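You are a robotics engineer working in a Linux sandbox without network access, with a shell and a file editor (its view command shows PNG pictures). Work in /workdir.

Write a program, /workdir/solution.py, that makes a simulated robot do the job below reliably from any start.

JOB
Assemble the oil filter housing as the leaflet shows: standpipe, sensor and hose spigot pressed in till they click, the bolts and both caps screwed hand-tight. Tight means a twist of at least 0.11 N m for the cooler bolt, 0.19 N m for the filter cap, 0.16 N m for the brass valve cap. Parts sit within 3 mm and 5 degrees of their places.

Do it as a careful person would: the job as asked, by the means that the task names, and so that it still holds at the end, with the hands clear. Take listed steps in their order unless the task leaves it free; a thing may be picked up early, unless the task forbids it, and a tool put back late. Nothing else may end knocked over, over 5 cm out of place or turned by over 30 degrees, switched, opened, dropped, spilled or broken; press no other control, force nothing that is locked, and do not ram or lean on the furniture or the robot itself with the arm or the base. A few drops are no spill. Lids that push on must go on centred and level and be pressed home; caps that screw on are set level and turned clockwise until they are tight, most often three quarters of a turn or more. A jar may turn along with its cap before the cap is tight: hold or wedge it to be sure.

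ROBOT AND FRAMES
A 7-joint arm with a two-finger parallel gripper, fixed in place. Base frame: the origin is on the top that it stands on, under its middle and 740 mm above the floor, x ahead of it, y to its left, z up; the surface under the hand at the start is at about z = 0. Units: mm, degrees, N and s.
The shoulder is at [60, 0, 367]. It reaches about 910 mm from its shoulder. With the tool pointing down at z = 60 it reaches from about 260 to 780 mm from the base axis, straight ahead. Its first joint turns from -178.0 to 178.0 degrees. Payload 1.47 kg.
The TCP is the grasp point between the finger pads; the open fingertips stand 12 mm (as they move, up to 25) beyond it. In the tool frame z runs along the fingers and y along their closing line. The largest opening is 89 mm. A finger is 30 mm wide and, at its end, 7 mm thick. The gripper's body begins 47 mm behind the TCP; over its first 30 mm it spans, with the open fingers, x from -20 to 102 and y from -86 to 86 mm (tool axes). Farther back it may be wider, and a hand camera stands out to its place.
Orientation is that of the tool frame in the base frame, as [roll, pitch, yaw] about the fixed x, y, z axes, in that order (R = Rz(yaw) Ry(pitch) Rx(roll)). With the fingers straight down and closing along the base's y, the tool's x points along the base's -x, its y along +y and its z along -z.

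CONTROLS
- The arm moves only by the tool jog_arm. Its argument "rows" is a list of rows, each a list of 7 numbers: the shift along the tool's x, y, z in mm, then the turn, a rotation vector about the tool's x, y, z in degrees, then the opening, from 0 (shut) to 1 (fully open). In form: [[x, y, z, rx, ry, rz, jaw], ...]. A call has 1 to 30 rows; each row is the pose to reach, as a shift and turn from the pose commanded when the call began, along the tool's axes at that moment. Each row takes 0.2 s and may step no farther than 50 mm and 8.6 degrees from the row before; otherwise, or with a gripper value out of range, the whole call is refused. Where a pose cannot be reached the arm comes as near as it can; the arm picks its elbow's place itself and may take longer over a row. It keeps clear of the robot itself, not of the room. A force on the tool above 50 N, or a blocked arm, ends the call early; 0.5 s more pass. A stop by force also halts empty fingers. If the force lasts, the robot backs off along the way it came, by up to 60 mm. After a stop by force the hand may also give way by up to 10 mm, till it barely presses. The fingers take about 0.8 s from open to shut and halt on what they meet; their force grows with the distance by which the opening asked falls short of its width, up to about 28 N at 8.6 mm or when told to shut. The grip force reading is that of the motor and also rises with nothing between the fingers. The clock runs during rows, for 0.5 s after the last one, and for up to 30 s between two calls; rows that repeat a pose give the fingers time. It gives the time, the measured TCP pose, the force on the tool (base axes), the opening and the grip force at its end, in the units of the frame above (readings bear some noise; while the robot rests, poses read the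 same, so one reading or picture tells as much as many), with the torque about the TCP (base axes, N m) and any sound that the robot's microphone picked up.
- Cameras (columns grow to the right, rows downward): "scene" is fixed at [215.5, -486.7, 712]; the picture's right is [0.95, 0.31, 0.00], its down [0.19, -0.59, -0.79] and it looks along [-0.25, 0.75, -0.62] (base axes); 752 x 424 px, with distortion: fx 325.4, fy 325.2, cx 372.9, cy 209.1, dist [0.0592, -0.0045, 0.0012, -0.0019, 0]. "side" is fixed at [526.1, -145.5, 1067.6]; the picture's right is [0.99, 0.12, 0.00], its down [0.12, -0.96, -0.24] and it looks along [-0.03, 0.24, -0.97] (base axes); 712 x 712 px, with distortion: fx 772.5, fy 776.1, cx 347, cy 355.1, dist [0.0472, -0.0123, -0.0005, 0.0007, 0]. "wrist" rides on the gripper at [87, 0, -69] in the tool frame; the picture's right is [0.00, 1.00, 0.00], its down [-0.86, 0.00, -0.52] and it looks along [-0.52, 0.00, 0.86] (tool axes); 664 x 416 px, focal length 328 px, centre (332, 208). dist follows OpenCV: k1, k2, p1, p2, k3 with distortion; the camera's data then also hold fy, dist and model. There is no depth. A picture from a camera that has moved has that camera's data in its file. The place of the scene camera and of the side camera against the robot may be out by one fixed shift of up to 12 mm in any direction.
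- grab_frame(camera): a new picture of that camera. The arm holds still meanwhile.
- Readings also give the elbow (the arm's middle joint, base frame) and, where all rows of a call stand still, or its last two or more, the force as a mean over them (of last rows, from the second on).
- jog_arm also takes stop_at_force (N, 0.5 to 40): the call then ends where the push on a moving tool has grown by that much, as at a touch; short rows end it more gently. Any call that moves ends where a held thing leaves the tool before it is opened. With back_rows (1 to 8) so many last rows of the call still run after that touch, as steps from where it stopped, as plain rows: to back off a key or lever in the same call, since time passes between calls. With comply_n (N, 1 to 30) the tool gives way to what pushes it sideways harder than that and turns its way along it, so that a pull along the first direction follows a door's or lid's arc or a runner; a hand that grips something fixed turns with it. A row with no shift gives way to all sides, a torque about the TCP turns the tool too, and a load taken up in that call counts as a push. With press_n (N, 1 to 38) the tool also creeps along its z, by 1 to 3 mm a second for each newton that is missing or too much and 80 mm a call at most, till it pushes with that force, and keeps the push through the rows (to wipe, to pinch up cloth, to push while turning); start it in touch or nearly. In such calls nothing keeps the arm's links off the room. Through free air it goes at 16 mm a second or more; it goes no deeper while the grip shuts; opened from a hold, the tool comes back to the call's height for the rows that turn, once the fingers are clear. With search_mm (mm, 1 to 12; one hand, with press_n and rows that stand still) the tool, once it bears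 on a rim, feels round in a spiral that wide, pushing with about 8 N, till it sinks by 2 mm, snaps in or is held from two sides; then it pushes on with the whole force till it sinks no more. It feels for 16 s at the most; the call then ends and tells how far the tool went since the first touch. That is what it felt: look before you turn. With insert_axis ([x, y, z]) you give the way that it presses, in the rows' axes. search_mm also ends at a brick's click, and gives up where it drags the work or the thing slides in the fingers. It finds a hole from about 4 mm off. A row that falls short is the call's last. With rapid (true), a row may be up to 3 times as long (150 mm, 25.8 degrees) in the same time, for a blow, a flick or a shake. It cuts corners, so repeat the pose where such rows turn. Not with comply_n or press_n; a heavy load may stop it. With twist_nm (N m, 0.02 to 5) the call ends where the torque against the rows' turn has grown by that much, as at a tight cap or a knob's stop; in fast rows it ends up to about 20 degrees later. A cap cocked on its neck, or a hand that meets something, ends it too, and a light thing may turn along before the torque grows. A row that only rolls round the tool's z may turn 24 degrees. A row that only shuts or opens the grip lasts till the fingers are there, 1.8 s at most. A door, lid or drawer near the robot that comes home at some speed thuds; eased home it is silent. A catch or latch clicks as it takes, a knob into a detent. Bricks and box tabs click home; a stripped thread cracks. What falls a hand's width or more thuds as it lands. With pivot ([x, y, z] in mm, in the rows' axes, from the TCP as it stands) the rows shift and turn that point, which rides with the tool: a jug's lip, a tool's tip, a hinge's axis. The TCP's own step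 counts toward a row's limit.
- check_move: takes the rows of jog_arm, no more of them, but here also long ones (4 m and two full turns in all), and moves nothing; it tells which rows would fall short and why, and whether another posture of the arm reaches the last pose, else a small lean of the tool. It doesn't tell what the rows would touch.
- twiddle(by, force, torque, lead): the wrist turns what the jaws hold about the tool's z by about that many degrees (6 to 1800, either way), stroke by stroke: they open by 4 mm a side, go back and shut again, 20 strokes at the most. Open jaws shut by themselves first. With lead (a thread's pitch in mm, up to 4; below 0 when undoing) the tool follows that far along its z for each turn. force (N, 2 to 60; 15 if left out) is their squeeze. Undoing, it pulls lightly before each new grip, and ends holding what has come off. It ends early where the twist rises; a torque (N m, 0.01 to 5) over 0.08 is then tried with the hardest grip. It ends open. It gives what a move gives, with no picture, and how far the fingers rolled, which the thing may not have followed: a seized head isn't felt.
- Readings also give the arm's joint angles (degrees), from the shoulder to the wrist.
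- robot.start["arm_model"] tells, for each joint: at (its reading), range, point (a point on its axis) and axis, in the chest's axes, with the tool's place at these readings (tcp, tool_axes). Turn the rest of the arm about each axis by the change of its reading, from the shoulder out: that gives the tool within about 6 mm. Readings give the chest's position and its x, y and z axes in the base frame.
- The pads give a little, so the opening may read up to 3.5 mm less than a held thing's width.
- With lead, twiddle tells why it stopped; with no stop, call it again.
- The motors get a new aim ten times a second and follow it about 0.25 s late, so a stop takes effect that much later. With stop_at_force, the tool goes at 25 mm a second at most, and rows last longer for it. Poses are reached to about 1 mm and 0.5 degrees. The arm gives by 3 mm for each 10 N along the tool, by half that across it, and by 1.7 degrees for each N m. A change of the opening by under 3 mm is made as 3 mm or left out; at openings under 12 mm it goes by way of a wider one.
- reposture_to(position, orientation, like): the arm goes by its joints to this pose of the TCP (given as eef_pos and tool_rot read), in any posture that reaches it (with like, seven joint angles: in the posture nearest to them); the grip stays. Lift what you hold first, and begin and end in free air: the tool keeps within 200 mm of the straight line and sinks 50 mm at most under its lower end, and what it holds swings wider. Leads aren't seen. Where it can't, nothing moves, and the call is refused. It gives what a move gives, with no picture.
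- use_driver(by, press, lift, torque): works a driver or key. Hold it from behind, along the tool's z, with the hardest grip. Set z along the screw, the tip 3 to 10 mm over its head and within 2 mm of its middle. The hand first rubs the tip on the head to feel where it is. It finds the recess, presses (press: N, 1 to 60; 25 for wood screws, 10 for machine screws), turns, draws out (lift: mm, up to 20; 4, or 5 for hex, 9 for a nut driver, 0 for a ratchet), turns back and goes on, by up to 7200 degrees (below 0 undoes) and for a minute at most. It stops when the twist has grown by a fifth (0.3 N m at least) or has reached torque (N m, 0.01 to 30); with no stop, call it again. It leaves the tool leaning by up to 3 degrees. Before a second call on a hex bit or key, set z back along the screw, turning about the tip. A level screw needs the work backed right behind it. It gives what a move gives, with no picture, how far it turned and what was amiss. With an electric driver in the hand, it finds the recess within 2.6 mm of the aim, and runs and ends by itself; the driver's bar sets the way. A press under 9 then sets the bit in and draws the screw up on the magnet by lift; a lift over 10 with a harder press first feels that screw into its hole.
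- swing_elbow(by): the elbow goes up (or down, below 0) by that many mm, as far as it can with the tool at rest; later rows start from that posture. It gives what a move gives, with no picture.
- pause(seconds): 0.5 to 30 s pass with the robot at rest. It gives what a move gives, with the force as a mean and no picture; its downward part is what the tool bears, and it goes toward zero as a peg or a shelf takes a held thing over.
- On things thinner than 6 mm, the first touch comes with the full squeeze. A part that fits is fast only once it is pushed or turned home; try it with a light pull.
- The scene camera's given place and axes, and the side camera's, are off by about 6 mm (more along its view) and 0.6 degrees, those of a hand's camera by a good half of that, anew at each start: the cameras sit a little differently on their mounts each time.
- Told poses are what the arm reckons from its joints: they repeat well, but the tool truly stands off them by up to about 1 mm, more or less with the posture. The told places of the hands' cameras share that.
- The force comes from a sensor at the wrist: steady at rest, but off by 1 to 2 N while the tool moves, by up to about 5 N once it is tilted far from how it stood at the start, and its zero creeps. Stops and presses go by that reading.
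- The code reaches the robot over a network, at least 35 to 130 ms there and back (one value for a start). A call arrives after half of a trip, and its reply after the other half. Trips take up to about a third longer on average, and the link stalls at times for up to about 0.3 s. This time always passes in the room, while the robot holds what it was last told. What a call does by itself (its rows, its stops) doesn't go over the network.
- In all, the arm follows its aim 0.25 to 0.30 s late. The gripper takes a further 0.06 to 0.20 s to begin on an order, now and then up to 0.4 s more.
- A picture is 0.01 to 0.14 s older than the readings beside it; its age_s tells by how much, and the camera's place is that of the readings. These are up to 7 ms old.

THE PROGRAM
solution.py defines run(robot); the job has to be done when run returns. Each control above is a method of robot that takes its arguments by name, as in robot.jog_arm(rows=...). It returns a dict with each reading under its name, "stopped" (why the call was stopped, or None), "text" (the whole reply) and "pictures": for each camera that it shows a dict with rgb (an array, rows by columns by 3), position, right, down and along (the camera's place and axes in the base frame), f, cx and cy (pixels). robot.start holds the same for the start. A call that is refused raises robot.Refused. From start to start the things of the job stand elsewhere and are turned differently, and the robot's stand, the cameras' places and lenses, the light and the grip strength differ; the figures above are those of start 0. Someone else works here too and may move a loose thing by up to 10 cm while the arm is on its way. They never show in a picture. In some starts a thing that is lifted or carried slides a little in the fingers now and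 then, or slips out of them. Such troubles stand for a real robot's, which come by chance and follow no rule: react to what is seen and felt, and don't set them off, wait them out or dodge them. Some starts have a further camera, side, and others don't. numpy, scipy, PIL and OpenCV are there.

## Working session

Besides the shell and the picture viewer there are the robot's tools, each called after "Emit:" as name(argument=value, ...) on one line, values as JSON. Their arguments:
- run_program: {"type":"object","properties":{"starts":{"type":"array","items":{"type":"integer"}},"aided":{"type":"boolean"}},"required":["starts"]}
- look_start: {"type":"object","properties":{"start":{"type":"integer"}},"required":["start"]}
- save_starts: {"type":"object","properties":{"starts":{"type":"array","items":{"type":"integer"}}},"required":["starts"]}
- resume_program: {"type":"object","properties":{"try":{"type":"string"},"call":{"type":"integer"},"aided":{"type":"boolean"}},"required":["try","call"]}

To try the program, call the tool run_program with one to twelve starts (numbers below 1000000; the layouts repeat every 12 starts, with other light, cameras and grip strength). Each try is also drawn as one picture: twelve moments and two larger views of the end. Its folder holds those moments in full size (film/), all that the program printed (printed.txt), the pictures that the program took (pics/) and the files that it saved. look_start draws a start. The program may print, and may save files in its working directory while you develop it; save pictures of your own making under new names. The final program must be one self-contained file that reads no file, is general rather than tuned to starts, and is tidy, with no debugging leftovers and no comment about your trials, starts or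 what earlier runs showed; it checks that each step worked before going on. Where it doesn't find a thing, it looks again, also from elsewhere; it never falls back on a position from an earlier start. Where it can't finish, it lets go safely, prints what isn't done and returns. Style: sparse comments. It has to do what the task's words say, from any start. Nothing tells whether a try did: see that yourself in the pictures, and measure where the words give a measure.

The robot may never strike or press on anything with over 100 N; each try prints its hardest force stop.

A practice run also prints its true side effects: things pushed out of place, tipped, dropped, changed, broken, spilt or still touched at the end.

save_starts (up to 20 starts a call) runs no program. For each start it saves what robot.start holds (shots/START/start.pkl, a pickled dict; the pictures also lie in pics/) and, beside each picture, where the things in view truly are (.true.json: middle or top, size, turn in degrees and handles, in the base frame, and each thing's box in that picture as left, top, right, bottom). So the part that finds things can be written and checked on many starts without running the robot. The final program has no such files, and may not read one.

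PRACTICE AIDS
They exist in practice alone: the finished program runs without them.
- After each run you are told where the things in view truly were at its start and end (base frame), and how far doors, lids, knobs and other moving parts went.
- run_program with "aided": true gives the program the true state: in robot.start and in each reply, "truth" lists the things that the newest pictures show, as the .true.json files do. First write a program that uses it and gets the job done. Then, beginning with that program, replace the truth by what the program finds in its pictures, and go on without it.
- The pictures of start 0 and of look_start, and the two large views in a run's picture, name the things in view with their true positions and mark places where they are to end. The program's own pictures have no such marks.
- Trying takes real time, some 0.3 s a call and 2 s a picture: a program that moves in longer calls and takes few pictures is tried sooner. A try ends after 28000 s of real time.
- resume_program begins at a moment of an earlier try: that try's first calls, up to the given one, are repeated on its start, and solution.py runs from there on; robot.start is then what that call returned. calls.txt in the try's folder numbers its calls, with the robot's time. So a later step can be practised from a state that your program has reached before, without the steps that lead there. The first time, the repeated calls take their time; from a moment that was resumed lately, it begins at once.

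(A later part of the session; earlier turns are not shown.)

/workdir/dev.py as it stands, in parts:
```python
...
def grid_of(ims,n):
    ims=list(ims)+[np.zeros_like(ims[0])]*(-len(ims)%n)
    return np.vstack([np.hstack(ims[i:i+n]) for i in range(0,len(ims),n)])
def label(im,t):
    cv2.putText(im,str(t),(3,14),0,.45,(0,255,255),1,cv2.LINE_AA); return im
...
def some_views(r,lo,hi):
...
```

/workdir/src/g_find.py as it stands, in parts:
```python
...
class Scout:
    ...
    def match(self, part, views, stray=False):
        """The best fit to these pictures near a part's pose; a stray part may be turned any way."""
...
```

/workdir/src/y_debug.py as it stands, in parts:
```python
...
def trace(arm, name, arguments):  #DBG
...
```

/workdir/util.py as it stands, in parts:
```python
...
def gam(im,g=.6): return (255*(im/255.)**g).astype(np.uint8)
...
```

```bash
cd /workdir && cat x_stress.py && cat tr.py && cat dev.py && cat src/y_debug.py && python3 tr.py 032_start97 930 1065 170
```

```text
# practice only: let parts fall at random points of the carry, to exercise the recovery
DROPS = {"orange seal": 1, "green seal": 1, "cooler": 3, "bolt": 2, "sensor": 1, "spigot": 1, "standpipe": 1, "piston": 1,
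         "spring": 1, "brass cap": 1, "filter": 1, "filter cap": 1}
def run(robot):
    job = Job(robot); arm = job.arm; w = job.world
    rng = np.random.default_rng(int(abs(arm.q).sum() * 1000) + int(robot.start["pictures"]["scene"]["rgb"].sum()))
    left = dict(DROPS); insert = job.insert; outcome = []
    def falling_insert(grip, seat):
        kind = grip.held.kind
        if left[kind] and seat.mouth:
            move = job.planner.place(grip, seat)
            path = move and Router(w.solids(), arm.hand(), arm.rng, 16.0).route(arm.q, move.q)
            if path:
                left[kind] -= 1
                qs = [arm.q] + list(Arm.stages(path, 1.0)); s = rng.random() * (len(qs) - 1); k = int(s)
                for q in qs[1:k + 1]: arm.hop(q)
                before = arm.p
                arm.hop(qs[k] + (qs[k + 1] - qs[k]) * (s - k))
                held, arm.load = arm.load, None
                at = arm.p + arm.R @ held.middle
                arm.set_gap(min(OPEN, arm.gap + 22)); arm.jog([arm.aim] * 4)
                arm.load = held
                say("INJECT", kind, "at", w.housing.local(at).round(), "lean", round(angle(arm.R @ held.axis, UP)))
                raise Dropped(kind, before, arm.p + (arm.p - before) * 0.2)
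        return insert(grip, seat)
    job.insert = falling_insert
    try:
        job.scout.take_stock(job.scout.find_station())
        for kind in ORDER:
            if (kind == "bolt" and w.open_seats("cooler")) or (kind == "spring" and w.open_seats("piston")): continue
            troubles = lost = 0
            for _ in range(12 * NEEDED[kind] + 6):
                if not w.open_seats(kind) or troubles > 5 + 2 * NEEDED[kind] + DROPS[kind] or lost > 1: break
                try: job.advance(kind)
                except Exception as trouble:
                    if not isinstance(trouble, Failed):
                        import traceback; traceback.print_exc()
                    say("TROUBLE", kind, trouble); troubles += 1; lost += "was found" in str(trouble)
                    job.recover(trouble)
            if w.open_seats(kind):
                outcome.append(kind); say("GAVE UP", kind, [t for t in arm.reply.get("truth") or [] if NAMES.get(t["name"]) == kind])
                w.parts = [p for p in w.parts if p.kind != kind or p.fitted or p.score > 0.8]
    except Failed as trouble:
        print("stopped", trouble)
    print("gave up:", outcome)
    job.leave()
import re,sys,glob
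run=glob.glob(f'/workdir/runs/{sys.argv[1]}*')[0]; a,b=int(sys.argv[2]),int(sys.argv[3])
for l in open(f'{run}/trace.txt'):
    m=re.match(r'(## \[)?(\d+)',l)
    if m and a<=int(m[2])<=b: print(re.sub(r'\s+',' ',l).replace('array','').replace('the force on the tool passed its limit','LIMIT')[:int(sys.argv[4]) if len(sys.argv)>4 else 220])
import glob,pickle,time,os,json,sys
for _f in sorted(glob.glob('/workdir/src/[a-x]*.py')): exec(compile(open(_f).read(),_f,'exec'))
from util import mosaic,gam,truth,load,rackpose
np.set_printoptions(precision=2,suppress=True,linewidth=170)
def say(*a): print(*a)
def rundir(r): return glob.glob(f'/workdir/runs/{int(r):03d}_*')[0] if str(r).isdigit() else r
def views_of(r):
    out=[]
    with open(rundir(r)+'/views.pkl','rb') as f:
        while True:
            try: d=pickle.load(f)
            except EOFError: break
            d['picture']['rgb']=cv2.imdecode(d['picture']['rgb'],1); out.append(d)
    return out
def mkview(d,mount=None):
    a=Arm.__new__(Arm); a.mount=d['mount'] if mount is None else mount; a.p,a.R,a.gap=d['p'],d['R'],d['gap']
    v=a.make_view(d['picture'],d['camera']); v.d=d; return v
def mkworld(d):
    w=World(); w.housing,w.rack,w.leaflet=[p and Place(*p) for p in d['places']]
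    for k,p,R,f in d['parts']:
        w.parts.append(Part(k,p,R)); w.parts[-1].fitted=f
    return w
def crop(view,centre,size=120,scale=3,marks=(),g=.75):
    c=view.project(centre); M=np.array([[scale,0,scale*(size/2-c[0])],[0,scale,scale*(size/2-c[1])]])
    im=gam(cv2.warpAffine(view.rgb[:,:,::-1].copy(),M,(int(size*scale),)*2,flags=cv2.INTER_CUBIC),g)
    for px,col in marks:
        for u in px@M[:,:2].T+M[:,2]: cv2.circle(im,(int(u[0]*8),int(u[1]*8)),6,col,-1,cv2.LINE_AA,3)
    return im
SURVEY={int(r.split('start')[1]):r for r in sorted(glob.glob('/workdir/runs/009_*')+glob.glob('/workdir/runs/010_*'))}
def grid_of(ims,n):
    ims=list(ims)+[np.zeros_like(ims[0])]*(-len(ims)%n)
    return np.vstack([np.hstack(ims[i:i+n]) for i in range(0,len(ims),n)])
def label(im,t):
    cv2.putText(im,str(t),(3,14),0,.45,(0,255,255),1,cv2.LINE_AA); return im
def off_truth(*a): return ''
def some_views(r,lo,hi):
    out=[]
    with open(r+'/views.pkl','rb') as f:
        while True:
            try: d=pickle.load(f)
            except EOFError: break
            if d['call']>hi: break
            if d['call']>=lo: d['picture']['rgb']=cv2.imdecode(d['picture']['rgb'],1); out.append(d)
    return out
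import pickle, time  #DBG
np.set_printoptions(precision=2, suppress=True, linewidth=170)  #DBG
KEPT = []; T0 = time.time()  #DBG
TRACE = open("trace.txt", "w")  #DBG
COUNT = [0]  #DBG
def trace(arm, name, arguments):  #DBG
    r = arm.reply; COUNT[0] += 1  #DBG
    a = {k: v for k, v in arguments.items() if k not in ("rows", "position", "orientation", "like")}  #DBG
    extra = [l for l in r["text"].split("\n") if not l.startswith(("t:", "eef_pos", "tool_rot", "contact_force", "moment", "finger_", "joint", "elbow", "chest", "stop", "truth"))]  #DBG
    dev = f"dev {np.abs(arm.q - arguments['like']).max():.0f}" if "like" in arguments else (np.array(arguments["rows"][-1]), len(arguments["rows"])) if "rows" in arguments else ""  #DBG
    if "like" in arguments and np.abs(arm.q - arguments["like"]).max() > 9: print("   DEVIATED", COUNT[0], "from", getattr(arm, "last_q", None), "like", np.array(arguments["like"]), "got", arm.q, file=TRACE)  #DBG
    arm.last_q = arm.q  #DBG
    with open("state.pkl", "ab") as f: pickle.dump(dict(call=COUNT[0], mount=arm.mount, opening=arm.opening, load=arm.load and (arm.load.kind, arm.load.pos, arm.load.R), places=[w and (w.origin, w.yaw) for w in (arm.world.housing, arm.world.rack, arm.world.leaflet)], parts=[(w.kind, w.pos, w.R, w.fitted) for w in arm.world.parts]), f)  #DBG
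    print(COUNT[0], r["t"], f"w{time.time() - T0:.0f}", name[:7], dev, a, "p", arm.p, "F", arm.force, "M", r["moment"], "gap", arm.gap, r["finger_force"], (r["stopped"] or "")[:110], " | ".join(extra), file=TRACE, flush=True)  #DBG
def keep_view(arm, view, picture, camera):  #DBG
    COUNT[0] += 1  #DBG
    view.number = len(KEPT); KEPT.append(COUNT[0])  #DBG
    print(COUNT[0], "picture", view.number, camera, file=TRACE, flush=True)  #DBG
    with open("views.pkl", "ab") as f:  #DBG
        pickle.dump(dict(call=COUNT[0], camera=camera, picture={**picture, "rgb": cv2.imencode(".png", picture["rgb"])[1]}, p=arm.p, R=arm.R, gap=arm.gap, q=arm.q, mount=arm.mount, load=arm.load and (arm.load.kind, arm.load.pos, arm.load.R), places=[w and (w.origin, w.yaw) for w in (arm.world.housing, arm.world.rack, arm.world.leaflet)], parts=[(w.kind, w.pos, w.R, w.fitted) for w in arm.world.parts], truth=arm.reply.get("truth")), f)  #DBG
def say(*words):  #DBG
    print("##", f"[{COUNT[0]}]", *words, file=TRACE, flush=True)  #DBG
def restore(job, run, call):  #DBG
    import glob  #DBG
    folder = glob.glob(f"/workdir/runs/{run}*")[0]; d = None  #DBG
    for name in ("views.pkl", "state.pkl"):  #DBG
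        try:  #DBG
            with open(f"{folder}/{name}", "rb") as f:  #DBG
                while True:  #DBG
                    e = pickle.load(f)  #DBG
                    if e["call"] <= call + 1 and (d is None or e["call"] >= d["call"]): d = e  #DBG
        except (EOFError, FileNotFoundError): pass  #DBG
    w, arm = job.world, job.arm; COUNT[0] = call  #DBG
    w.housing, w.rack, w.leaflet = [p and Place(*p) for p in d["places"]]; arm.mount = d["mount"]  #DBG
    for k, p, R, fitted in d["parts"]: w.parts.append(Part(k, p, R)); w.parts[-1].fitted = fitted  #DBG
    arm.load = d["load"] and Part(*d["load"]); arm.opening = d.get("opening", arm.gap)  #DBG
NAMES={'cooler bolt':'bolt','white standpipe':'standpipe','oil pressure sensor':'sensor','filter cap':'filter cap','oil filter':'filter','new oil cooler':'cooler','large orange seal':'orange seal','small green seal':'green seal','valve piston':'piston','valve spring':'spring','brass valve cap':'brass cap','hose spigot':'spigot'}  #DBG
def off_truth(arm, part):  #DBG
    T = [t for t in arm.reply.get("truth") or [] if NAMES.get(t["name"]) == part.kind]  #DBG
    if not T: return ""  #DBG
    t = min(T, key=lambda t: norm(part.middle - t["centre"]))  #DBG
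    return f"<truth {(t['centre'] - part.middle).round(1).tolist()} tilt {t.get('tilt')}>"  #DBG
def resume(job):  #DBG
    import os  #DBG
    if os.path.exists("/workdir/resume.txt") and job.arm.reply["t"] > 5:  #DBG
        run, call = open("/workdir/resume.txt").read().split(); restore(job, run, int(call)); job.scout.take_stock = job.scout.find_station = lambda *a: None  #DBG
930 2031.7 w1975 jog_arm (([ 0.95, -0. , 7.94, 0. , 0. , 0. , 0.38]), 4) {'stop_at_force': 5.0} p [ 406.6 -294.4 27.6] F [ 0.8 1. -0.7] M [-0.16, 0.1, 0.0] gap 33.2 0.1 
931 2033.5 w1976 jog_arm (([0., 0., 0., 0., 0., 0., 0.]), 3) {} p [ 406.6 -294.5 27.6] F [ 1. 1.1 -0.3] M [-0.17, 0.11, 0.0] gap 18.1 28.1 mean force: [0.91, 1.09, -0.44]
## [931] shut 18.1 of 17.6 28.1 [ 1. 1.1 -0.3] at [ 0.37 -0.16 -0.06] 
932 2034.5 w1977 jog_arm (([-0.95, 0. , -7.94, 0. , 0. , 0. , 0. ]), 2) {} p [ 405.4 -293.5 35.3] F [ 0.3 1.8 -0.8] M [-0.26, 0.04, 0.0] gap 18.1 27.5 
933 2035.6 w1978 jog_arm (([ -4.47, 0.01, -37.48, 0. , 0. , 0. , 0. ]), 3) {} p [ 405.4 -293.6 73.1] F [ 0.8 1.6 -0.7] M [-0.24, 0.11, 0.0] gap 18.1 27.7 
934 2036.6 w1979 jog_arm (([ -4.47, 0.01, -37.48, 0. , 0. , 0. , 0. ]), 2) {} p [ 406.2 -293.6 110.8] F [ 0.8 1.1 -1.3] M [-0.17, 0.11, 0.0] gap 18.1 27.7 
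## [934] lifted 18.1 [ 0.8 1.1 -1.3] 
935 2038.2 w1980 repostu dev 2 {} p [ 334. -317.5 174.9] F [ 0.3 1.5 -0.6] M [-0.2, 0.03, 0.05] gap 18.1 27.9 
936 2039.7 w1982 repostu dev 1 {} p [ 252.2 -313. 164.4] F [ 0.5 1.3 -0.4] M [-0.1, 0.02, 0.01] gap 18.1 27.7 
937 2040.5 w1982 repostu dev 2 {} p [ 249.4 -315.2 161.7] F [ 0.7 1.1 -0.2] M [-0.09, 0.04, 0.03] gap 18.1 28.3 
938 2042.1 w1984 jog_arm (([0. , 0. , 0. , 0. , 0. , 0. , 0.45]), 3) {} p [ 249.4 -315.2 161.6] F [0.7 1.4 0. ] M [-0.1, 0.04, 0.02] gap 40.3 0.2 mean force: [0.74, 1.17,
939 2043.5 w1985 jog_arm (([0. , 0. , 0. , 0. , 0. , 0. , 0.45]), 4) {} p [ 249.3 -315.2 161.6] F [0.7 1.4 0. ] M [-0.09, 0.04, 0.02] gap 40.3 0.1 mean force: [0.76, 1.18
## [939] INJECT sensor at [-48. -38. 135.] lean 32 
## [939] TROUBLE sensor the sensor slipped out of the fingers 
940 2045.0 w1985 jog_arm (([0. , 0. , 0. , 0. , 0. , 0. , 0.68]), 3) {} p [ 249.3 -315.3 161.6] F [0.8 1.2 0.1] M [-0.1, 0.05, 0.04] gap 60.5 0.1 mean force: [0.7, 1.16, 
941 2046.6 w1987 repostu dev 3 {} p [ 207.7 -374.6 225.1] F [ 1. 1.2 -0.4] M [-0.13, 0.1, 0.03] gap 60.5 0.1 
942 picture 129 wrist 
## [942] seat sensor 0.8 [-0.43 2.66 0. ] 
## [942] found sensor 0.8 1 [ 216.8 -332.72 52. ] <truth [-107.8, -73.3, -41.0] tilt 96> 
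943 2048.9 w1989 jog_arm (([0., 0., 0., 0., 0., 0., 0.]), 3) {} p [ 208. -374.7 224.8] F [ 1. 1.3 -0.2] M [-0.17, 0.11, 0.02] gap 0.0 15.7 mean force: [0.95, 1.24, -0.29]
944 2050.4 w1990 repostu dev 9 {} p [ 217.2 -334.5 154. ] F [ 0.9 1.4 -0.5] M [-0.2, 0.11, 0.01] gap 0.0 15.6 
945 2051.2 w1990 jog_arm (([ 0., -0., 0., 0., 0., 0., 0.]), 1) {} p [ 217.3 -334.6 154. ] F [ 0.7 1.4 -0.3] M [-0.21, 0.08, 0.01] gap 0.0 15.9 mean force: [0.71, 1.28, -0
946 2052.4 w1991 jog_arm (([0., 0., 0., 0., 0., 0., 0.]), 3) {} p [ 217.3 -334.6 154. ] F [ 0.7 1.2 -0.4] M [-0.18, 0.09, 0.01] gap 0.0 16.2 mean force: [0.72, 1.27, -0.3
947 2055.1 w1992 jog_arm (([ 0., -0., 49., 0., 0., 0., 0.]), 11) {'stop_at_force': 5.0} p [ 217.1 -335.4 105.1] F [ 1.1 1.1 -0.2] M [-0.16, 0.15, 0.01] gap 0.0 15.7 
948 2058.7 w1994 jog_arm (([ 0. , -0. , 13.5, 0. , 0. , 0. , 0. ]), 15) {'stop_at_force': 3.0} p [ 217.3 -334.9 92.7] F [ 0.7 1.6 -0.2] M [-0.25, 0.08, 0.01] gap 0.0 15.6
## [948] top -3.1 
949 2059.9 w1995 jog_arm (([ -0. , 0. , -12.5, 0. , 0. , 0. , 0. ]), 3) {} p [ 217.2 -335.3 104.9] F [ 0.9 1.9 -0.6] M [-0.28, 0.11, 0.01] gap 0.0 15.6 
950 2060.9 w1996 jog_arm (([ -0., 0., -20., 0., 0., 0., 0.]), 2) {} p [ 217.5 -335. 124.1] F [ 0.8 1.5 -0.7] M [-0.24, 0.09, 0.01] gap 0.0 15.5 
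951 2061.8 w1996 jog_arm (([ -0., 0., -30., 0., 0., 0., 0.]), 2) {} p [ 217.3 -334.9 154.5] F [ 0.3 1.3 -0.2] M [-0.18, 0.04, 0.0] gap 0.0 15.5 
## [951] TROUBLE sensor the part did not go home 
952 2063.4 w1997 repostu dev 6 {} p [ 233.9 -306.7 173.3] F [ 0.5 1.5 -0.5] M [-0.24, 0.06, 0.01] gap 0.0 15.4 
953 picture 130 wrist 
954 2065.1 w1999 repostu dev 1 {} p [ 253.8 -355.6 171.1] F [ 0.7 1.6 -0.2] M [-0.22, 0.09, 0.09] gap 0.0 15.6 
955 picture 131 wrist 
## [955] inspected sensor 0.25 [-2.36 3.63 -0. ] rise 90 <truth [-105.9, -74.2, -41.0] tilt 96> 
956 2067.7 w2002 repostu dev 3 {} p [ 202.5 -392.6 224.1] F [ 0.5 1.5 -0.4] M [-0.17, 0.04, 0.0] gap 0.0 15.8 
957 picture 132 wrist 
## [957] seat sensor 0.76 [-1.13 2.07 0. ] 
## [957] found sensor 0.76 1 [ 216.1 -333.31 52. ] <truth [-107.1, -72.7, -41.0] tilt 96> 
958 2069.3 w2004 jog_arm (([0., 0., 0., 0., 0., 0., 0.]), 3) {} p [ 202.4 -392.9 224.5] F [ 0.7 1.5 -0.3] M [-0.19, 0.08, 0.0] gap 0.0 15.9 mean force: [0.67, 1.52, -0.31
959 2070.8 w2005 repostu dev 15 {} p [ 217.1 -335.4 154.9] F [ 0.7 1.3 -0.4] M [-0.2, 0.08, 0.01] gap 0.0 15.8 
960 2071.6 w2006 jog_arm (([-0., 0., -0., -0., -0., 0., 0.]), 1) {} p [ 217. -335.4 154.7] F [ 0.5 1.3 -0.4] M [-0.19, 0.06, 0.01] gap 0.0 16.2 mean force: [0.52, 1.34, -
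961 2072.8 w2006 jog_arm (([0., 0., 0., 0., 0., 0., 0.]), 3) {} p [ 217. -335.4 154.7] F [ 0.6 1.2 -0.6] M [-0.18, 0.08, 0.01] gap 0.0 15.2 mean force: [0.56, 1.33, -0.41
962 2075.6 w2008 jog_arm (([ 0., 0., 49., 0., 0., 0., 0.]), 11) {'stop_at_force': 5.0} p [ 217.2 -334.7 105.2] F [ 0.6 1.4 -0.5] M [-0.22, 0.07, 0.01] gap 0.0 16.1 
963 2079.1 w2010 jog_arm (([ 0. , 0. , 13.5, 0. , 0. , 0. , 0. ]), 15) {'stop_at_force': 3.0} p [ 217.6 -335.2 91.5] F [ 0.7 1.8 -0.3] M [-0.26, 0.09, 0.01] gap 0.0 15.9 
## [963] top -4.3 
964 2080.5 w2010 jog_arm (([ -0. , -0. , -12.5, 0. , 0. , 0. , 0. ]), 3) {} p [ 217.3 -335.3 104.5] F [ 0.8 1.4 -0.3] M [-0.21, 0.1, 0.0] gap 0.0 15.8 
965 2081.4 w2011 jog_arm (([ -0., -0., -20., 0., 0., 0., 0.]), 2) {} p [ 217. -334.9 124.5] F [ 0.8 1. -0.3] M [-0.16, 0.11, 0.0] gap 0.0 15.6 
966 2082.4 w2012 jog_arm (([ -0., -0., -30., 0., 0., 0., 0.]), 2) {} p [ 217.6 -335.3 154.6] F [ 0.9 1.6 -0.2] M [-0.23, 0.11, -0.01] gap 0.0 15.8 
## [966] TROUBLE sensor the part did not go home 
967 2084.0 w2013 repostu dev 1 {} p [ 238.1 -298.8 171.1] F [ 0.8 1.6 -0.6] M [-0.24, 0.1, 0.0] gap 0.0 15.5 
968 picture 133 wrist 
969 2086.1 w2015 repostu dev 1 {} p [ 238.2 -299.3 170.8] F [ 0.5 1.4 -0.5] M [-0.21, 0.07, 0.01] gap 0.0 15.3 
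970 2087.8 w2016 repostu dev 1 {} p [ 238.8 -299.1 171. ] F [ 0.5 1.3 -0.4] M [-0.2, 0.06, 0.0] gap 0.0 15.9 
971 picture 134 wrist 
## [971] inspected sensor 0.25 [ 4.49 -0.55 0. ] rise 90 <truth [-112.7, -70.1, -41.0] tilt 96> 
972 2090.2 w2018 repostu dev 1 {} p [ 246.1 -304.7 197.5] F [ 0.5 1.5 -0.1] M [-0.22, 0.06, 0.01] gap 0.0 15.4 
973 2092.2 w2019 repostu dev 1 {} p [ 251.7 -307.3 223.5] F [ 1. 1.3 -0.7] M [-0.22, 0.14, -0.02] gap 0.0 15.6 
974 picture 135 wrist 
## [974] seat sensor 0.79 [-0.52 2.5 0. ] 
## [974] found sensor 0.79 1 [ 216.72 -332.89 52. ] <truth [-107.7, -73.1, -41.0] tilt 96> 
975 2093.9 w2021 jog_arm (([0., 0., 0., 0., 0., 0., 0.]), 3) {} p [ 251.8 -307.4 223.5] F [ 0.8 1.7 -0.7] M [-0.26, 0.12, 0.0] gap 0.0 15.9 mean force: [0.81, 1.51, -0.86
976 2095.4 w2022 repostu dev 4 {} p [ 217.1 -335.2 154.1] F [ 0.9 1.4 -0.4] M [-0.2, 0.12, 0.0] gap 0.0 15.3 
977 2096.2 w2022 jog_arm (([-0., 0., -0., 0., -0., 0., 0.]), 1) {} p [ 217.5 -334.9 154.2] F [ 0.9 1.4 -0.3] M [-0.2, 0.11, 0.0] gap 0.0 15.5 mean force: [1.01, 1.47, -0.
978 2097.4 w2023 jog_arm (([0., 0., 0., 0., 0., 0., 0.]), 3) {} p [ 217.5 -334.9 154.2] F [ 0.9 1.5 -0.3] M [-0.22, 0.12, 0.0] gap 0.0 15.5 mean force: [0.97, 1.45, -0.39
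979 2100.2 w2024 jog_arm (([ 0., -0., 49., 0., 0., 0., 0.]), 11) {'stop_at_force': 5.0} p [ 216.6 -335.4 105.4] F [ 0.6 1.5 -0.6] M [-0.22, 0.07, 0.0] gap 0.0 15.3 
980 2103.7 w2026 jog_arm (([ 0. , -0. , 13.5, 0. , 0. , 0. , 0. ]), 15) {'stop_at_force': 3.0} p [ 217.4 -334.8 92.3] F [ 0.7 1.2 -0.3] M [-0.18, 0.08, 0.0] gap 0.0 15.4 
## [980] top -3.5 
981 2104.9 w2026 jog_arm (([ -0. , 0. , -12.5, 0. , 0. , 0. , 0. ]), 3) {} p [ 217.3 -334.9 104.2] F [ 0.7 1.6 -0.7] M [-0.24, 0.08, 0.0] gap 0.0 15.7 
982 2105.9 w2027 jog_arm (([ -0., 0., -20., 0., 0., 0., 0.]), 2) {} p [ 217. -334.8 125. ] F [ 0.7 1.3 -0.5] M [-0.19, 0.09, 0.0] gap 0.0 16.2 
983 2106.9 w2027 jog_arm (([ -0., 0., -30., 0., 0., 0., 0.]), 2) {} p [ 217.1 -335.2 154.9] F [ 0.6 1.6 -0.4] M [-0.24, 0.06, 0.0] gap 0.0 15.5 
## [983] TROUBLE sensor the part did not go home 
984 2108.3 w2028 repostu dev 3 {} p [ 181. -355.9 171.1] F [ 0.3 1. -0.3] M [-0.15, 0.01, -0.03] gap 0.0 15.8 
985 picture 136 wrist 
986 2111.1 w2031 repostu dev 1 {} p [ 217.8 -367.8 173.7] F [ 0.5 1.4 -0.5] M [-0.19, 0.04, 0.01] gap 0.0 15.4 
987 picture 137 wrist 
## [987] inspected sensor 0.27 [-7.92 -6.23 -0. ] rise 90 <truth [-100.3, -64.4, -41.0] tilt 96> 
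988 2113.5 w2033 repostu dev 5 {} p [ 249. -352.9 194.1] F [ 0.5 1.4 -0.4] M [-0.2, 0.06, 0.06] gap 0.0 15.7 
989 2115.5 w2034 repostu dev 3 {} p [ 276.9 -350. 224.1] F [ 0.5 1.3 -1. ] M [-0.17, 0.1, 0.08] gap 0.0 15.8 
990 picture 138 wrist 
## [990] seat sensor 0.8 [-0.57 2.05 0. ] 
## [990] found sensor 0.8 1 [ 216.66 -333.33 52. ] <truth [-107.7, -72.7, -41.0] tilt 96> 
991 2117.2 w2037 jog_arm (([0., 0., 0., 0., 0., 0., 0.]), 3) {} p [ 276.8 -350.1 224.1] F [ 0.3 1.4 -0.7] M [-0.19, 0.06, 0.08] gap 0.0 15.5 mean force: [0.34, 1.49, -0.6
992 2118.7 w2038 repostu dev 1 {} p [ 217.2 -334.7 154.6] F [ 0.5 1.1 -0.4] M [-0.16, 0.06, 0.0] gap 0.0 15.6 
993 2119.5 w2038 jog_arm (([-0., 0., -0., 0., -0., 0., 0.]), 1) {} p [ 217.3 -334.8 154.7] F [ 0.6 1.1 -0.4] M [-0.16, 0.07, -0.01] gap 0.0 15.5 mean force: [0.59, 1.09, 
994 2120.7 w2039 jog_arm (([0., 0., 0., 0., 0., 0., 0.]), 3) {} p [ 217.3 -334.8 154.7] F [ 0.6 1. -0.6] M [-0.15, 0.06, -0.01] gap 0.0 16.1 mean force: [0.57, 1.08, -0.5
995 2123.4 w2041 jog_arm (([ 0., -0., 49., 0., 0., 0., 0.]), 11) {'stop_at_force': 5.0} p [ 217.4 -335.3 105.4] F [ 0.3 1.4 -0.4] M [-0.21, 0.02, 0.0] gap 0.0 15.6 
996 2127.0 w2043 jog_arm (([ 0. , -0. , 13.5, 0. , 0. , 0. , 0. ]), 15) {'stop_at_force': 3.0} p [ 217.6 -335.3 92.2] F [ 0.3 1.3 -0.7] M [-0.2, 0.02, 0.0] gap 0.0 15.5 
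## [996] top -3.6 
997 2128.2 w2043 jog_arm (([ -0. , 0. , -12.5, 0. , 0. , 0. , 0. ]), 3) {} p [ 217.5 -335.1 104.4] F [ 0.2 1.2 -0.4] M [-0.19, 0.0, 0.0] gap 0.0 15.3 
998 2129.2 w2044 jog_arm (([ -0., 0., -20., 0., 0., 0., 0.]), 2) {} p [ 217.4 -335. 124.6] F [ 0.6 1.5 -0.4] M [-0.23, 0.07, -0.01] gap 0.0 15.9 
999 2130.2 w2044 jog_arm (([ -0., 0., -30., 0., 0., 0., 0.]), 2) {} p [ 217.1 -335.1 154.1] F [ 0.4 1.6 -0.5] M [-0.24, 0.03, 0.0] gap 0.0 15.5 
## [999] TROUBLE sensor the part did not go home 
1000 2131.7 w2046 repostu dev 1 {} p [ 180.6 -355.8 170.7] F [ 0.4 1.2 -0.3] M [-0.16, 0.04, -0.03] gap 0.0 15.9 
1001 picture 139 wrist 
1002 2133.8 w2048 repostu dev 1 {} p [ 238. -371.6 171.3] F [ 0.3 1.3 -0.8] M [-0.16, 0.05, 0.04] gap 0.0 15.0 
1003 picture 140 wrist 
## [1003] inspected sensor 0.28 [-5.28 -6.28 -0. ] rise 90 <truth [-103.0, -64.3, -41.0] tilt 96> 
1004 2136.9 w2050 repostu dev 5 {} p [ 276.3 -350. 224. ] F [ 0.4 1.2 -0.7] M [-0.16, 0.08, 0.07] gap 0.0 15.0 
1005 picture 141 wrist 
## [1005] seat sensor 0.81 [-0.72 2.19 0. ] 
## [1005] found sensor 0.81 1 [ 216.52 -333.2 52. ] <truth [-107.5, -72.8, -41.0] tilt 96> 
1006 2138.5 w2052 jog_arm (([0., 0., 0., 0., 0., 0., 0.]), 3) {} p [ 276.3 -350. 223.8] F [ 0.5 1.1 -0.6] M [-0.14, 0.09, 0.06] gap 0.0 15.1 mean force: [0.38, 1.22, -0.6
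1007 2140.0 w2053 repostu dev 1 {} p [ 217.1 -334.9 154.9] F [ 0.4 0.9 -0.2] M [-0.16, 0.03, 0.0] gap 0.0 15.9 
1008 2140.8 w2054 jog_arm (([-0., 0., -0., 0., -0., 0., 0.]), 1) {} p [ 217.2 -335.1 154.2] F [ 0.4 1.2 -0.1] M [-0.18, 0.05, 0.0] gap 0.0 15.5 mean force: [0.38, 1.05, -
1009 2142.0 w2054 jog_arm (([0., 0., 0., 0., 0., 0., 0.]), 3) {} p [ 217.2 -335.1 154.2] F [ 0.5 1. -0.3] M [-0.15, 0.06, 0.0] gap 0.0 16.1 mean force: [0.36, 1.04, -0.26
1010 2144.7 w2056 jog_arm (([ 0., -0., 49., 0., 0., 0., 0.]), 11) {'stop_at_force': 5.0} p [ 217.3 -335.6 105.7] F [ 0.5 1.1 -0.5] M [-0.17, 0.05, 0.0] gap 0.0 15.5 
1011 2148.3 w2058 jog_arm (([ 0. , -0. , 13.5, 0. , 0. , 0. , 0. ]), 15) {'stop_at_force': 3.0} p [ 216.9 -335.1 92.8] F [ 0.4 0.9 -0.2] M [-0.14, 0.04, 0.0] gap 0.0 15.6
## [1011] top -3.0 
1012 2149.5 w2058 jog_arm (([ -0. , 0. , -12.5, 0. , 0. , 0. , 0. ]), 3) {} p [ 217.4 -334.9 104.6] F [ 0.2 1.2 -0.8] M [-0.19, 0.01, 0.0] gap 0.0 15.8 
1013 2150.5 w2059 jog_arm (([ -0., 0., -20., 0., 0., 0., 0.]), 2) {} p [ 217.3 -335.1 124.2] F [ 0.4 1.6 -0.8] M [-0.24, 0.04, -0.01] gap 0.0 15.3 
1014 2151.4 w2059 jog_arm (([ -0., 0., -30., 0., 0., 0., 0.]), 2) {} p [ 217.1 -335.3 154.4] F [ 0.5 1.1 -0.8] M [-0.15, 0.05, -0.02] gap 0.0 15.1 
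## [1014] TROUBLE sensor the part did not go home 
1015 2153.0 w2061 repostu dev 3 {} p [ 180.6 -355.2 171.5] F [-0.1 1. -0.3] M [-0.14, -0.03, -0.04] gap 0.0 15.3 
1016 picture 142 wrist 
1017 2155.2 w2063 repostu dev 1 {} p [ 238. -371.5 171.6] F [ 0.5 1.7 -0.3] M [-0.21, 0.06, 0.06] gap 0.0 15.5 
1018 picture 143 wrist 
## [1018] inspected sensor 0.28 [-4.75 -0.01 -0. ] rise 90 <truth [-103.5, -70.6, -41.0] tilt 96> 
1019 2158.2 w2066 repostu dev 4 {} p [ 276.7 -350.3 223.8] F [ 0.4 1.8 -0.6] M [-0.23, 0.08, 0.09] gap 0.0 15.1 
1020 picture 144 wrist 
## [1020] seat sensor 0.82 [-0.19 2.17 0. ] 
## [1020] found sensor 0.82 1 [ 217.04 -333.22 52. ] <truth [-108.0, -72.8, -41.0] tilt 96> 
1021 2159.9 w2069 jog_arm (([0., 0., 0., 0., 0., 0., 0.]), 3) {} p [ 277.1 -349.8 223.9] F [ 0.3 1.6 -0.6] M [-0.21, 0.05, 0.09] gap 0.0 16.2 mean force: [0.25, 1.47, -0.
1022 2161.4 w2069 repostu dev 0 {} p [ 216.9 -334.9 154.7] F [ 0.5 1.1 -0.4] M [-0.16, 0.05, 0.0] gap 0.0 15.8 
1023 2162.2 w2070 jog_arm (([-0., 0., -0., 0., -0., 0., 0.]), 1) {} p [ 217.2 -334.9 154.8] F [ 0.4 1.2 -0.3] M [-0.17, 0.05, 0.0] gap 0.0 15.1 mean force: [0.57, 1.12, -
1024 2163.3 w2070 jog_arm (([0., 0., 0., 0., 0., 0., 0.]), 3) {} p [ 217.2 -334.9 154.8] F [ 0.5 1.2 -0.4] M [-0.17, 0.05, 0.0] gap 0.0 15.2 mean force: [0.57, 1.15, -0.3
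1025 2166.1 w2072 jog_arm (([ 0., -0., 49., 0., 0., 0., 0.]), 11) {'stop_at_force': 5.0} p [ 217. -334.8 105.5] F [ 0.2 1.1 -0.3] M [-0.17, 0.01, 0.0] gap 0.0 15.6 
1026 2169.7 w2074 jog_arm (([ 0. , -0. , 13.5, 0. , 0. , 0. , 0. ]), 15) {'stop_at_force': 3.0} p [ 217.2 -335.6 91.4] F [ 0.1 1.4 -0.7] M [-0.21, 0.0, 0.0] gap 0.0 15.8 
## [1026] top -4.4 
1027 2170.9 w2075 jog_arm (([ -0. , 0. , -12.5, 0. , 0. , 0. , 0. ]), 3) {} p [ 217.1 -335.4 104.7] F [ 0.1 1. -0.4] M [-0.16, 0.0, 0.0] gap 0.0 15.7 
1028 2171.8 w2075 jog_arm (([ -0., 0., -20., 0., 0., 0., 0.]), 2) {} p [ 217.4 -335. 124.3] F [ 0.2 0.7 -0.5] M [-0.11, 0.0, -0.01] gap 0.0 15.8 
1029 2172.8 w2076 jog_arm (([ -0., 0., -30., 0., 0., 0., 0.]), 2) {} p [ 217.6 -335.2 154.7] F [0.5 0.7 0. ] M [-0.13, 0.04, -0.01] gap 0.0 16.2 
## [1029] TROUBLE sensor the part did not go home 
1030 2174.4 w2077 repostu dev 2 {} p [ 180.9 -356.5 171.7] F [ 0.3 1.2 -0.4] M [-0.16, 0.01, -0.04] gap 0.0 15.5 
1031 picture 145 wrist 
1032 2176.6 w2080 repostu dev 1 {} p [ 237.7 -371.7 170.9] F [ 0.5 1.5 -0.5] M [-0.18, 0.06, 0.06] gap 0.0 15.7 
1033 picture 146 wrist 
## [1033] inspected sensor 0.28 [-5.25 -5.9 -0. ] rise 90 <truth [-103.0, -64.7, -41.0] tilt 96> 
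1034 2179.6 w2082 repostu dev 5 {} p [ 276.3 -350. 223.5] F [ 0.5 1.3 -0.4] M [-0.16, 0.07, 0.08] gap 0.0 15.5 
1035 picture 147 wrist 
## [1035] seat sensor 0.8 [-0.73 2.35 0. ] 
## [1035] found sensor 0.8 1 [ 216.51 -333.03 52. ] <truth [-107.5, -73.0, -41.0] tilt 96> 
1036 2181.2 w2084 jog_arm (([0., 0., 0., 0., 0., 0., 0.]), 3) {} p [ 276.4 -350. 223.5] F [ 0.5 1.2 -0.5] M [-0.15, 0.08, 0.07] gap 0.0 15.3 mean force: [0.53, 1.18, -0.4
1037 2182.7 w2085 repostu dev 1 {} p [ 217. -334.8 154.6] F [ 0.5 1. -0.5] M [-0.15, 0.06, 0.0] gap 0.0 15.5 
1038 2183.5 w2085 jog_arm (([-0., 0., -0., 0., -0., 0., 0.]), 1) {} p [ 217.1 -334.8 154.6] F [ 0.5 1. -0.3] M [-0.15, 0.05, 0.0] gap 0.0 15.7 mean force: [0.43, 0.97, -0
1039 2184.7 w2086 jog_arm (([0., 0., 0., 0., 0., 0., 0.]), 3) {} p [ 217.1 -334.8 154.6] F [ 0.5 0.8 -0.6] M [-0.12, 0.06, 0.0] gap 0.0 15.7 mean force: [0.43, 0.98, -0.4
1040 2187.4 w2087 jog_arm (([ 0., -0., 49., 0., 0., 0., 0.]), 11) {'stop_at_force': 5.0} p [ 217.1 -334.7 105.5] F [ 0.4 1.1 -0.3] M [-0.17, 0.03, 0.0] gap 0.0 15.7 
1041 2191.0 w2089 jog_arm (([ 0. , -0. , 13.5, 0. , 0. , 0. , 0. ]), 15) {'stop_at_force': 3.0} p [ 217.2 -335. 91.8] F [ 0.7 1.4 -0.6] M [-0.21, 0.08, 0.0] gap 0.0 15.6 
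## [1041] top -4.0 
1042 2192.2 w2090 jog_arm (([ -0. , 0. , -12.5, 0. , 0. , 0. , 0. ]), 3) {} p [ 217.2 -335.2 104.5] F [ 0.1 1.4 -0.8] M [-0.2, -0.01, 0.0] gap 0.0 15.2 
1043 2193.2 w2090 jog_arm (([ -0., 0., -20., 0., 0., 0., 0.]), 2) {} p [ 217.3 -334.9 124.1] F [ 0.6 1.1 -0.5] M [-0.17, 0.08, -0.01] gap 0.0 15.9 
1044 2194.1 w2091 jog_arm (([ -0., 0., -30., 0., 0., 0., 0.]), 2) {} p [ 217. -335. 154.7] F [ 0.3 1.2 -0.7] M [-0.17, 0.03, 0.0] gap 0.0 15.3 
## [1044] TROUBLE sensor the part did not go home 
1045 2195.7 w2092 repostu dev 2 {} p [ 180.3 -356.2 171. ] F [ 0.7 0.7 -0.2] M [-0.09, 0.08, -0.01] gap 0.0 15.7 
1046 picture 148 wrist 
1047 2197.8 w2094 repostu dev 1 {} p [ 237.9 -371. 171.1] F [ 0.3 1.4 -0.6] M [-0.17, 0.04, 0.05] gap 0.0 16.0 
1048 picture 149 wrist 
## [1048] inspected sensor 0.28 [-5.11 -6.04 -0. ] rise 90 <truth [-103.1, -64.6, -41.0] tilt 96> 
1049 2200.9 w2097 repostu dev 5 {} p [ 277.2 -350.3 223.7] F [ 0.3 1.4 -0.3] M [-0.18, 0.04, 0.08] gap 0.0 15.7 
1050 picture 150 wrist 
## [1050] seat sensor 0.81 [-0.3 2.2 0. ] 
## [1050] found sensor 0.81 1 [ 216.94 -333.18 52. ] <truth [-107.9, -72.8, -41.0] tilt 96> 
1051 2202.5 w2099 jog_arm (([0., 0., 0., 0., 0., 0., 0.]), 3) {} p [ 277.2 -350.2 223.7] F [ 0.3 1.3 -0.4] M [-0.17, 0.06, 0.08] gap 0.0 15.9 mean force: [0.37, 1.33, -0.
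1052 2204.0 w2100 repostu dev 1 {} p [ 217. -335.5 154.6] F [ 0.5 1.1 -0.5] M [-0.15, 0.06, 0.0] gap 0.0 15.9 
1053 2204.8 w2100 jog_arm (([-0., 0., -0., 0., -0., 0., 0.]), 1) {} p [ 217. -335.1 154.5] F [ 0.7 0.8 -0.1] M [-0.11, 0.09, 0.0] gap 0.0 15.2 mean force: [0.63, 1.0, -0.
1054 2206.0 w2101 jog_arm (([0., 0., 0., 0., 0., 0., 0.]), 3) {} p [ 217. -335.1 154.5] F [ 0.6 1. -0.3] M [-0.14, 0.07, 0.0] gap 0.0 15.7 mean force: [0.65, 0.96, -0.16]
1055 2208.8 w2102 jog_arm (([ 0., -0., 49., 0., 0., 0., 0.]), 11) {'stop_at_force': 5.0} p [ 217.5 -334.9 105.4] F [ 0.5 0.8 -0.5] M [-0.12, 0.05, 0.0] gap 0.0 15.9 
1056 2212.3 w2104 jog_arm (([ 0. , -0. , 13.5, 0. , 0. , 0. , 0. ]), 15) {'stop_at_force': 3.0} p [ 217.4 -335.2 91.5] F [ 0.5 1.2 -0.5] M [-0.17, 0.06, 0.0] gap 0.0 15.5
## [1056] top -4.3 
1057 2213.5 w2105 jog_arm (([ -0. , 0. , -12.5, 0. , 0. , 0. , 0. ]), 3) {} p [ 217.4 -335. 104.8] F [ 0.2 1.1 -0.4] M [-0.16, 0.01, 0.0] gap 0.0 16.1 
1058 2214.5 w2105 jog_arm (([ -0., 0., -20., 0., 0., 0., 0.]), 2) {} p [ 217.1 -334.5 124.6] F [ 0.6 1. -0.3] M [-0.16, 0.08, -0.01] gap 0.0 15.7 
1059 2215.4 w2106 jog_arm (([ -0., 0., -30., 0., 0., 0., 0.]), 2) {} p [ 217. -335.1 154.5] F [ 0.6 0.9 -0.5] M [-0.13, 0.08, 0.0] gap 0.0 15.7 
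## [1059] TROUBLE sensor the part did not go home 
## [1059] GAVE UP sensor [{'name': 'oil pressure sensor', 'centre': [109.0, -406.0, 11.0], 'size': [22.0, 22.0, 42.0], 'yaw': 107.0, 'tilt': 96, 'foot_top_z': [-6.0, 29.0
1060 2217.7 w2108 repostu dev 3 {} p [ 106.1 -324.1 139.5] F [ 0.7 1.5 -0.6] M [-0.22, 0.08, 0.0] gap 0.0 15.5 
1061 picture 151 wrist 
1062 2219.9 w2110 repostu dev 3 {} p [ 115.7 -319.8 138.5] F [ 0.3 1. -0.6] M [-0.16, 0.04, 0.0] gap 0.0 15.7 
1063 2221.9 w2111 repostu dev 6 {} p [ 131.2 -311.9 138. ] F [ 0.2 0.9 -0.5] M [-0.15, 0.02, 0.01] gap 0.0 16.0 
1064 picture 152 wrist 
## [1064] inspected spigot 0.83 [-1.22 -0.97 -0.01] rise -7 
## [1064] SNATCH spigot 3.0 width 49.0 65.0 [-11.08 1.29 13.95] 
1065 2224.6 w2113 jog_arm (([0., 0., 0., 0., 0., 0., 1.]), 3) {} p [ 131.1 -312.2 137.9] F [ 0.4 1.2 -0.5] M [-0.18, 0.05, 0.01] gap 88.8 0.2 mean force: [0.19, 1.14, -0.
```

```bash
cd /workdir && cat > tq.py <<'E'
import re,sys,glob
run=glob.glob(f'/workdir/runs/{sys.argv[1]}*')[0]; a,b=int(sys.argv[2]),int(sys.argv[3]); n=int(sys.argv[4]) if len(sys.argv)>4 else 30; k=0
for l in open(f'{run}/trace.txt'):
    m=re.match(r'## \[(\d+)',l)
    if m and a<=int(m[1])<=b:
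        k+=1
        if k<=n or 'GAVE' in l: print(re.sub(r'\s+',' ',l[3:])[:190])
E
for x in "98 880 997 14" "103 849 968 14" "100 1021 1673 40" "102 1292 1693 40"; do set -- $x; echo "== $x"; python3 tq.py 032_start$1 $2 $3 $4; done
```

```text
== 98 880 997 14
[880] INJECT sensor at [-19. -52. 128.] lean 9 
[880] TROUBLE sensor the sensor slipped out of the fingers 
[883] seat sensor 0.81 [0.34 0.62 0. ] 
[883] found sensor 0.81 1 [564.83 183.63 52. ] <truth [-49.8, -4.6, 3.0] tilt 109> 
[889] top -3.9 
[892] TROUBLE sensor the part did not go home 
[896] inspected sensor 0.28 [-1.52 -7.46 0. ] rise 90 <truth [-48.0, 3.4, 3.0] tilt 109> 
[898] seat sensor 0.8 [2.12 1.07 0. ] 
[898] found sensor 0.8 1 [566.61 184.08 52. ] <truth [-51.6, -5.1, 3.0] tilt 109> 
[904] top -3.8 
[907] TROUBLE sensor the part did not go home 
[911] inspected sensor 0.31 [ 1.93 -1.88 0. ] rise 90 <truth [-51.4, -2.1, 3.0] tilt 109> 
[913] seat sensor 0.78 [2.28 0.96 0. ] 
[913] found sensor 0.78 1 [566.77 183.97 52. ] <truth [-51.8, -5.0, 3.0] tilt 109> 
[997] GAVE UP sensor [{'name': 'oil pressure sensor', 'centre': [515.0, 179.0, 55.0], 'size': [22.0, 22.0, 42.0], 'yaw': -98.0, 'tilt': 109, 'foot_top_z': [34.0, 76.0]}] 
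== 103 849 968 14
[849] INJECT sensor at [ -4. -151. 96.] lean 71 
[849] TROUBLE sensor the sensor slipped out of the fingers 
[854] seat sensor 0.88 [-1.6 -0.83 0. ] 
[854] found sensor 0.88 1 [384.45 116.59 52. ] <truth [13.5, -89.6, -41.0] tilt 96> 
[860] top -3.8 
[863] TROUBLE sensor the part did not go home 
[867] inspected sensor 0.25 [-3.32 4.14 0. ] rise 90 <truth [15.3, -94.6, -41.0] tilt 96> 
[869] seat sensor 0.8 [-2.45 -0.64 0. ] 
[869] found sensor 0.8 1 [383.6 116.78 52. ] <truth [14.4, -89.8, -41.0] tilt 96> 
[875] top -3.5 
[878] TROUBLE sensor the part did not go home 
[882] inspected sensor 0.24 [-3.13 4.57 0. ] rise 90 <truth [15.1, -95.0, -41.0] tilt 96> 
[884] seat sensor 0.84 [-2.12 -0.48 0. ] 
[884] found sensor 0.84 1 [383.93 116.94 52. ] <truth [14.1, -89.9, -41.0] tilt 96> 
[968] GAVE UP sensor [{'name': 'oil pressure sensor', 'centre': [398.0, 27.0, 11.0], 'size': [22.0, 22.0, 42.0], 'yaw': 48.0, 'tilt': 96, 'foot_top_z': [-6.0, 29.0]}] 
== 100 1021 1673 40
[1021] INJECT piston at [-15. -35. 109.] lean 0 
[1021] TROUBLE piston the piston slipped out of the fingers 
[1024] seat piston 0.75 [ 3.14 1.36 -0. ] 
[1026] seat piston 0.8 [ 0.82 2.62 -0. ] 
[1026] found piston 0.8 2 [366.87 169.24 58. ] <truth [46.1, 7.8, -7.0] tilt 90> 
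[1037] straightened [3.2, 4.1] 
[1040] TROUBLE piston the part does not stand in its seat 
[1044] inspected piston 0.72 [-0.19 -2.29 -0. ] rise 90 <truth [47.1, 12.7, -7.0] tilt 90> 
[1055] straightened [4.3, 3.2] 
[1058] TROUBLE piston the part does not stand in its seat 
[1060] inspected piston 0.83 [ 3.56 0.8 -0. ] rise 90 <truth [43.4, 9.6, -7.0] tilt 90> 
[1064] confirm piston 0.69 [ 4.24 -3.25 -0. ] 0.0 
[1068] shut 0.0 of 14 21.9 [ 0.1 -0.4 1.2] at [ 0.05 -0.01 -0.37] 
[1072] TROUBLE piston the fingers did not close on the part 
[1074] seat piston 0.64 [ 0.4 -0.08 0. ] 
[1076] seat piston 0.77 [ 0.3 0.27 -0. ] 
[1076] found piston 0.77 2 [366.36 166.88 58. ] <truth [46.6, 10.1, -7.0] tilt 90> 
[1088] straightened [4.1, 4.1] 
[1091] TROUBLE piston the part does not stand in its seat 
[1095] inspected piston 0.75 [ 0.64 1.83 -0. ] rise 90 <truth [46.3, 8.6, -7.0] tilt 90> 
[1106] straightened [4.1, 4.1] 
[1109] TROUBLE piston the part does not stand in its seat 
[1113] inspected piston 0.83 [ 3.05 1.37 -0. ] rise 90 <truth [43.9, 9.0, -7.0] tilt 90> 
[1117] confirm piston 0.8 [2.82 3.61 0. ] 0.0 
[1121] shut 0.0 of 14 22.1 [ 0.1 -0.5 1.6] at [-0.25 0.28 0.13] 
[1125] TROUBLE piston the fingers did not close on the part 
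[1128] seat piston 0.65 [ 0.34 -0.26 0. ] 
[1130] seat piston 0.79 [ 0.35 -0.2 -0. ] 
[1132] seat piston 0.72 [ 0.3 -0.09 -0. ] 
[1136] tumbled 0.62 0.85 158 tilt 22 <truth [-9.0, -77.0, 9.4] tilt 90> 
[1136] examined piston 0.7 0.85 [421.96 254.04 41.62] 
[1136] seat piston 0.69 [ 0.57 0.04 -0. ] 
[1136] seat piston 0.69 [ 0.57 0.04 -0. ] 
[1140] tumbled 0.52 0.71 176 tilt 4 <truth [-71.6, -36.5, 1.0] tilt 90> 
[1140] examined piston 0.66 0.71 [484.57 213.51 50.03] 
[1140] seat piston 0.66 [ 0.26 -0.35 -0. ] 
[1140] seat piston 0.66 [ 0.26 -0.35 -0. ] 
[1142] seat piston 0.66 [ 0.26 -0.35 -0. ] 
[1148] seat piston 0.77 [-3.43 1.91 -0. ] 
[1150] seat piston 0.54 [ 0.43 0.85 -0. ] 
[1673] GAVE UP piston [{'name': 'valve piston', 'centre': [413.0, 177.0, 51.0], 'size': [14.0, 14.0, 28.0], 'yaw': 67.0, 'tilt': 90, 'foot_top_z': [41.0, 61.0]}] 
== 102 1292 1693 40
[1292] INJECT piston at [ 36. -14. 132.] lean 2 
[1292] TROUBLE piston the piston slipped out of the fingers 
[1295] seat piston 0.67 [ 1.47 -1.16 -0. ] 
[1297] seat piston 0.72 [ 0.62 -0.62 0. ] 
[1297] found piston 0.72 2 [306.57 -70.62 58. ] <truth [125.4, -49.4, 47.0] tilt 0> 
[1309] straightened [3.6, 3.3] 
[1312] TROUBLE piston the part does not stand in its seat 
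[1318] inspected piston 0.79 [ 1.59 2.11 -0. ] rise 90 <truth [124.5, -52.1, 47.0] tilt 0> 
[1329] straightened [4.8, 3.6] 
[1332] TROUBLE piston the part does not stand in its seat 
[1334] inspected piston 0.85 [ 3.53 -1.82 -0. ] rise 90 <truth [122.5, -48.2, 47.0] tilt 0> 
[1338] confirm piston 0.7 [-2.22 -2.46 -0. ] 0.0 
[1342] shut 0.0 of 14 22.5 [ 1.4 0.2 -0.1] at [-0.16 0.2 0.43] 
[1346] TROUBLE piston the fingers did not close on the part 
[1348] seat piston 0.55 [-2.08 0.53 -0. ] 
[1350] seat piston 0.8 [ 0.7 1.09 -0. ] 
[1350] found piston 0.8 2 [306.65 -68.91 58. ] <truth [125.3, -51.1, 47.0] tilt 0> 
[1362] straightened [3.9, 3.9] 
[1365] TROUBLE piston the part does not stand in its seat 
[1369] inspected piston 0.71 [ 2.55 -1.87 -0. ] rise 90 <truth [123.5, -48.1, 47.0] tilt 0> 
[1381] straightened [3.9, 3.9] 
[1384] TROUBLE piston the part does not stand in its seat 
[1386] inspected piston 0.88 [ 3.45 -1.78 -0. ] rise 90 <truth [122.6, -48.2, 47.0] tilt 0> 
[1393] confirm piston 0.66 [-5.54 3.41 -0. ] 0.0 
[1397] shut 0.0 of 14 21.6 [0.6 0.2 0.2] at [-0.16 0.21 -0.07] 
[1401] TROUBLE piston the fingers did not close on the part 
[1405] seat piston 0.55 [-1.83 0.59 -0. ] 
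[1407] seat piston 0.8 [-1.74 0.41 -0. ] 
[1409] seat piston 0.8 [-1.74 0.41 -0. ] 
[1411] seat piston 0.8 [-1.74 0.41 -0. ] 
[1413] seat piston 0.83 [ 0.72 -0.21 -0. ] 
[1418] seat piston 0.58 [-2.53 2.68 -0. ] 
[1421] seat piston 0.58 [-2.53 2.68 -0. ] 
[1424] seat piston 0.58 [-2.53 2.68 -0. ] 
[1427] seat piston 0.58 [-2.53 2.68 -0. ] 
[1430] seat piston 0.7 [-0.9 0.55 -0. ] 
[1433] seat piston 0.7 [-0.9 0.55 -0. ] 
[1437] seat piston 0.7 [-0.9 0.55 -0. ] 
[1441] seat piston 0.7 [-0.9 0.55 -0. ] 
[1444] seat piston 0.7 [-0.9 0.55 -0. ] 
[1693] GAVE UP piston [{'name': 'valve piston', 'centre': [432.0, -120.0, 105.0], 'size': [14.0, 14.0, 28.0], 'yaw': -66.0, 'tilt': 0, 'foot_top_z': [91.0, 119.0]}] 
```

```bash
cd /workdir && cat show.py && export OMP_NUM_THREADS=1 && python3 - <<'E'
from dev import *
ims=[]
for r,lo,hi in (('runs/032_start100',1021,1062),('runs/032_start102',1292,1336)):
    for d in some_views(r,lo,hi)[:4]:
        ims.append(label(gam(d['picture']['rgb'][:,:,::-1].copy(),.8),f"{r[-3:]} {d['call']}"))
cv2.imwrite('/tmp/s.png',grid_of(ims,2))
E
```

```text
exec(open('/workdir/dev.py').read())
D=views_of(sys.argv[1]); want=[int(a) for a in sys.argv[2:]]
ims=[]
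for d in D:
    if want and d['call'] not in want: continue
    v=mkview(d); im=gam(v.rgb[:,:,::-1].copy(),.7)
    if d['load']:
        k,p,R=d['load']; pos=d['p']+d['R']@p; R=d['R']@R
        px,_=outline_of(k)(v,pos,R).seen(v,pos,R)
        for u in px: cv2.circle(im,(int(u[0]),int(u[1])),0,(0,255,0),-1)
    ims.append(label(im,d['call']))
cv2.imwrite('/tmp/s.png',grid_of(ims,2))
```

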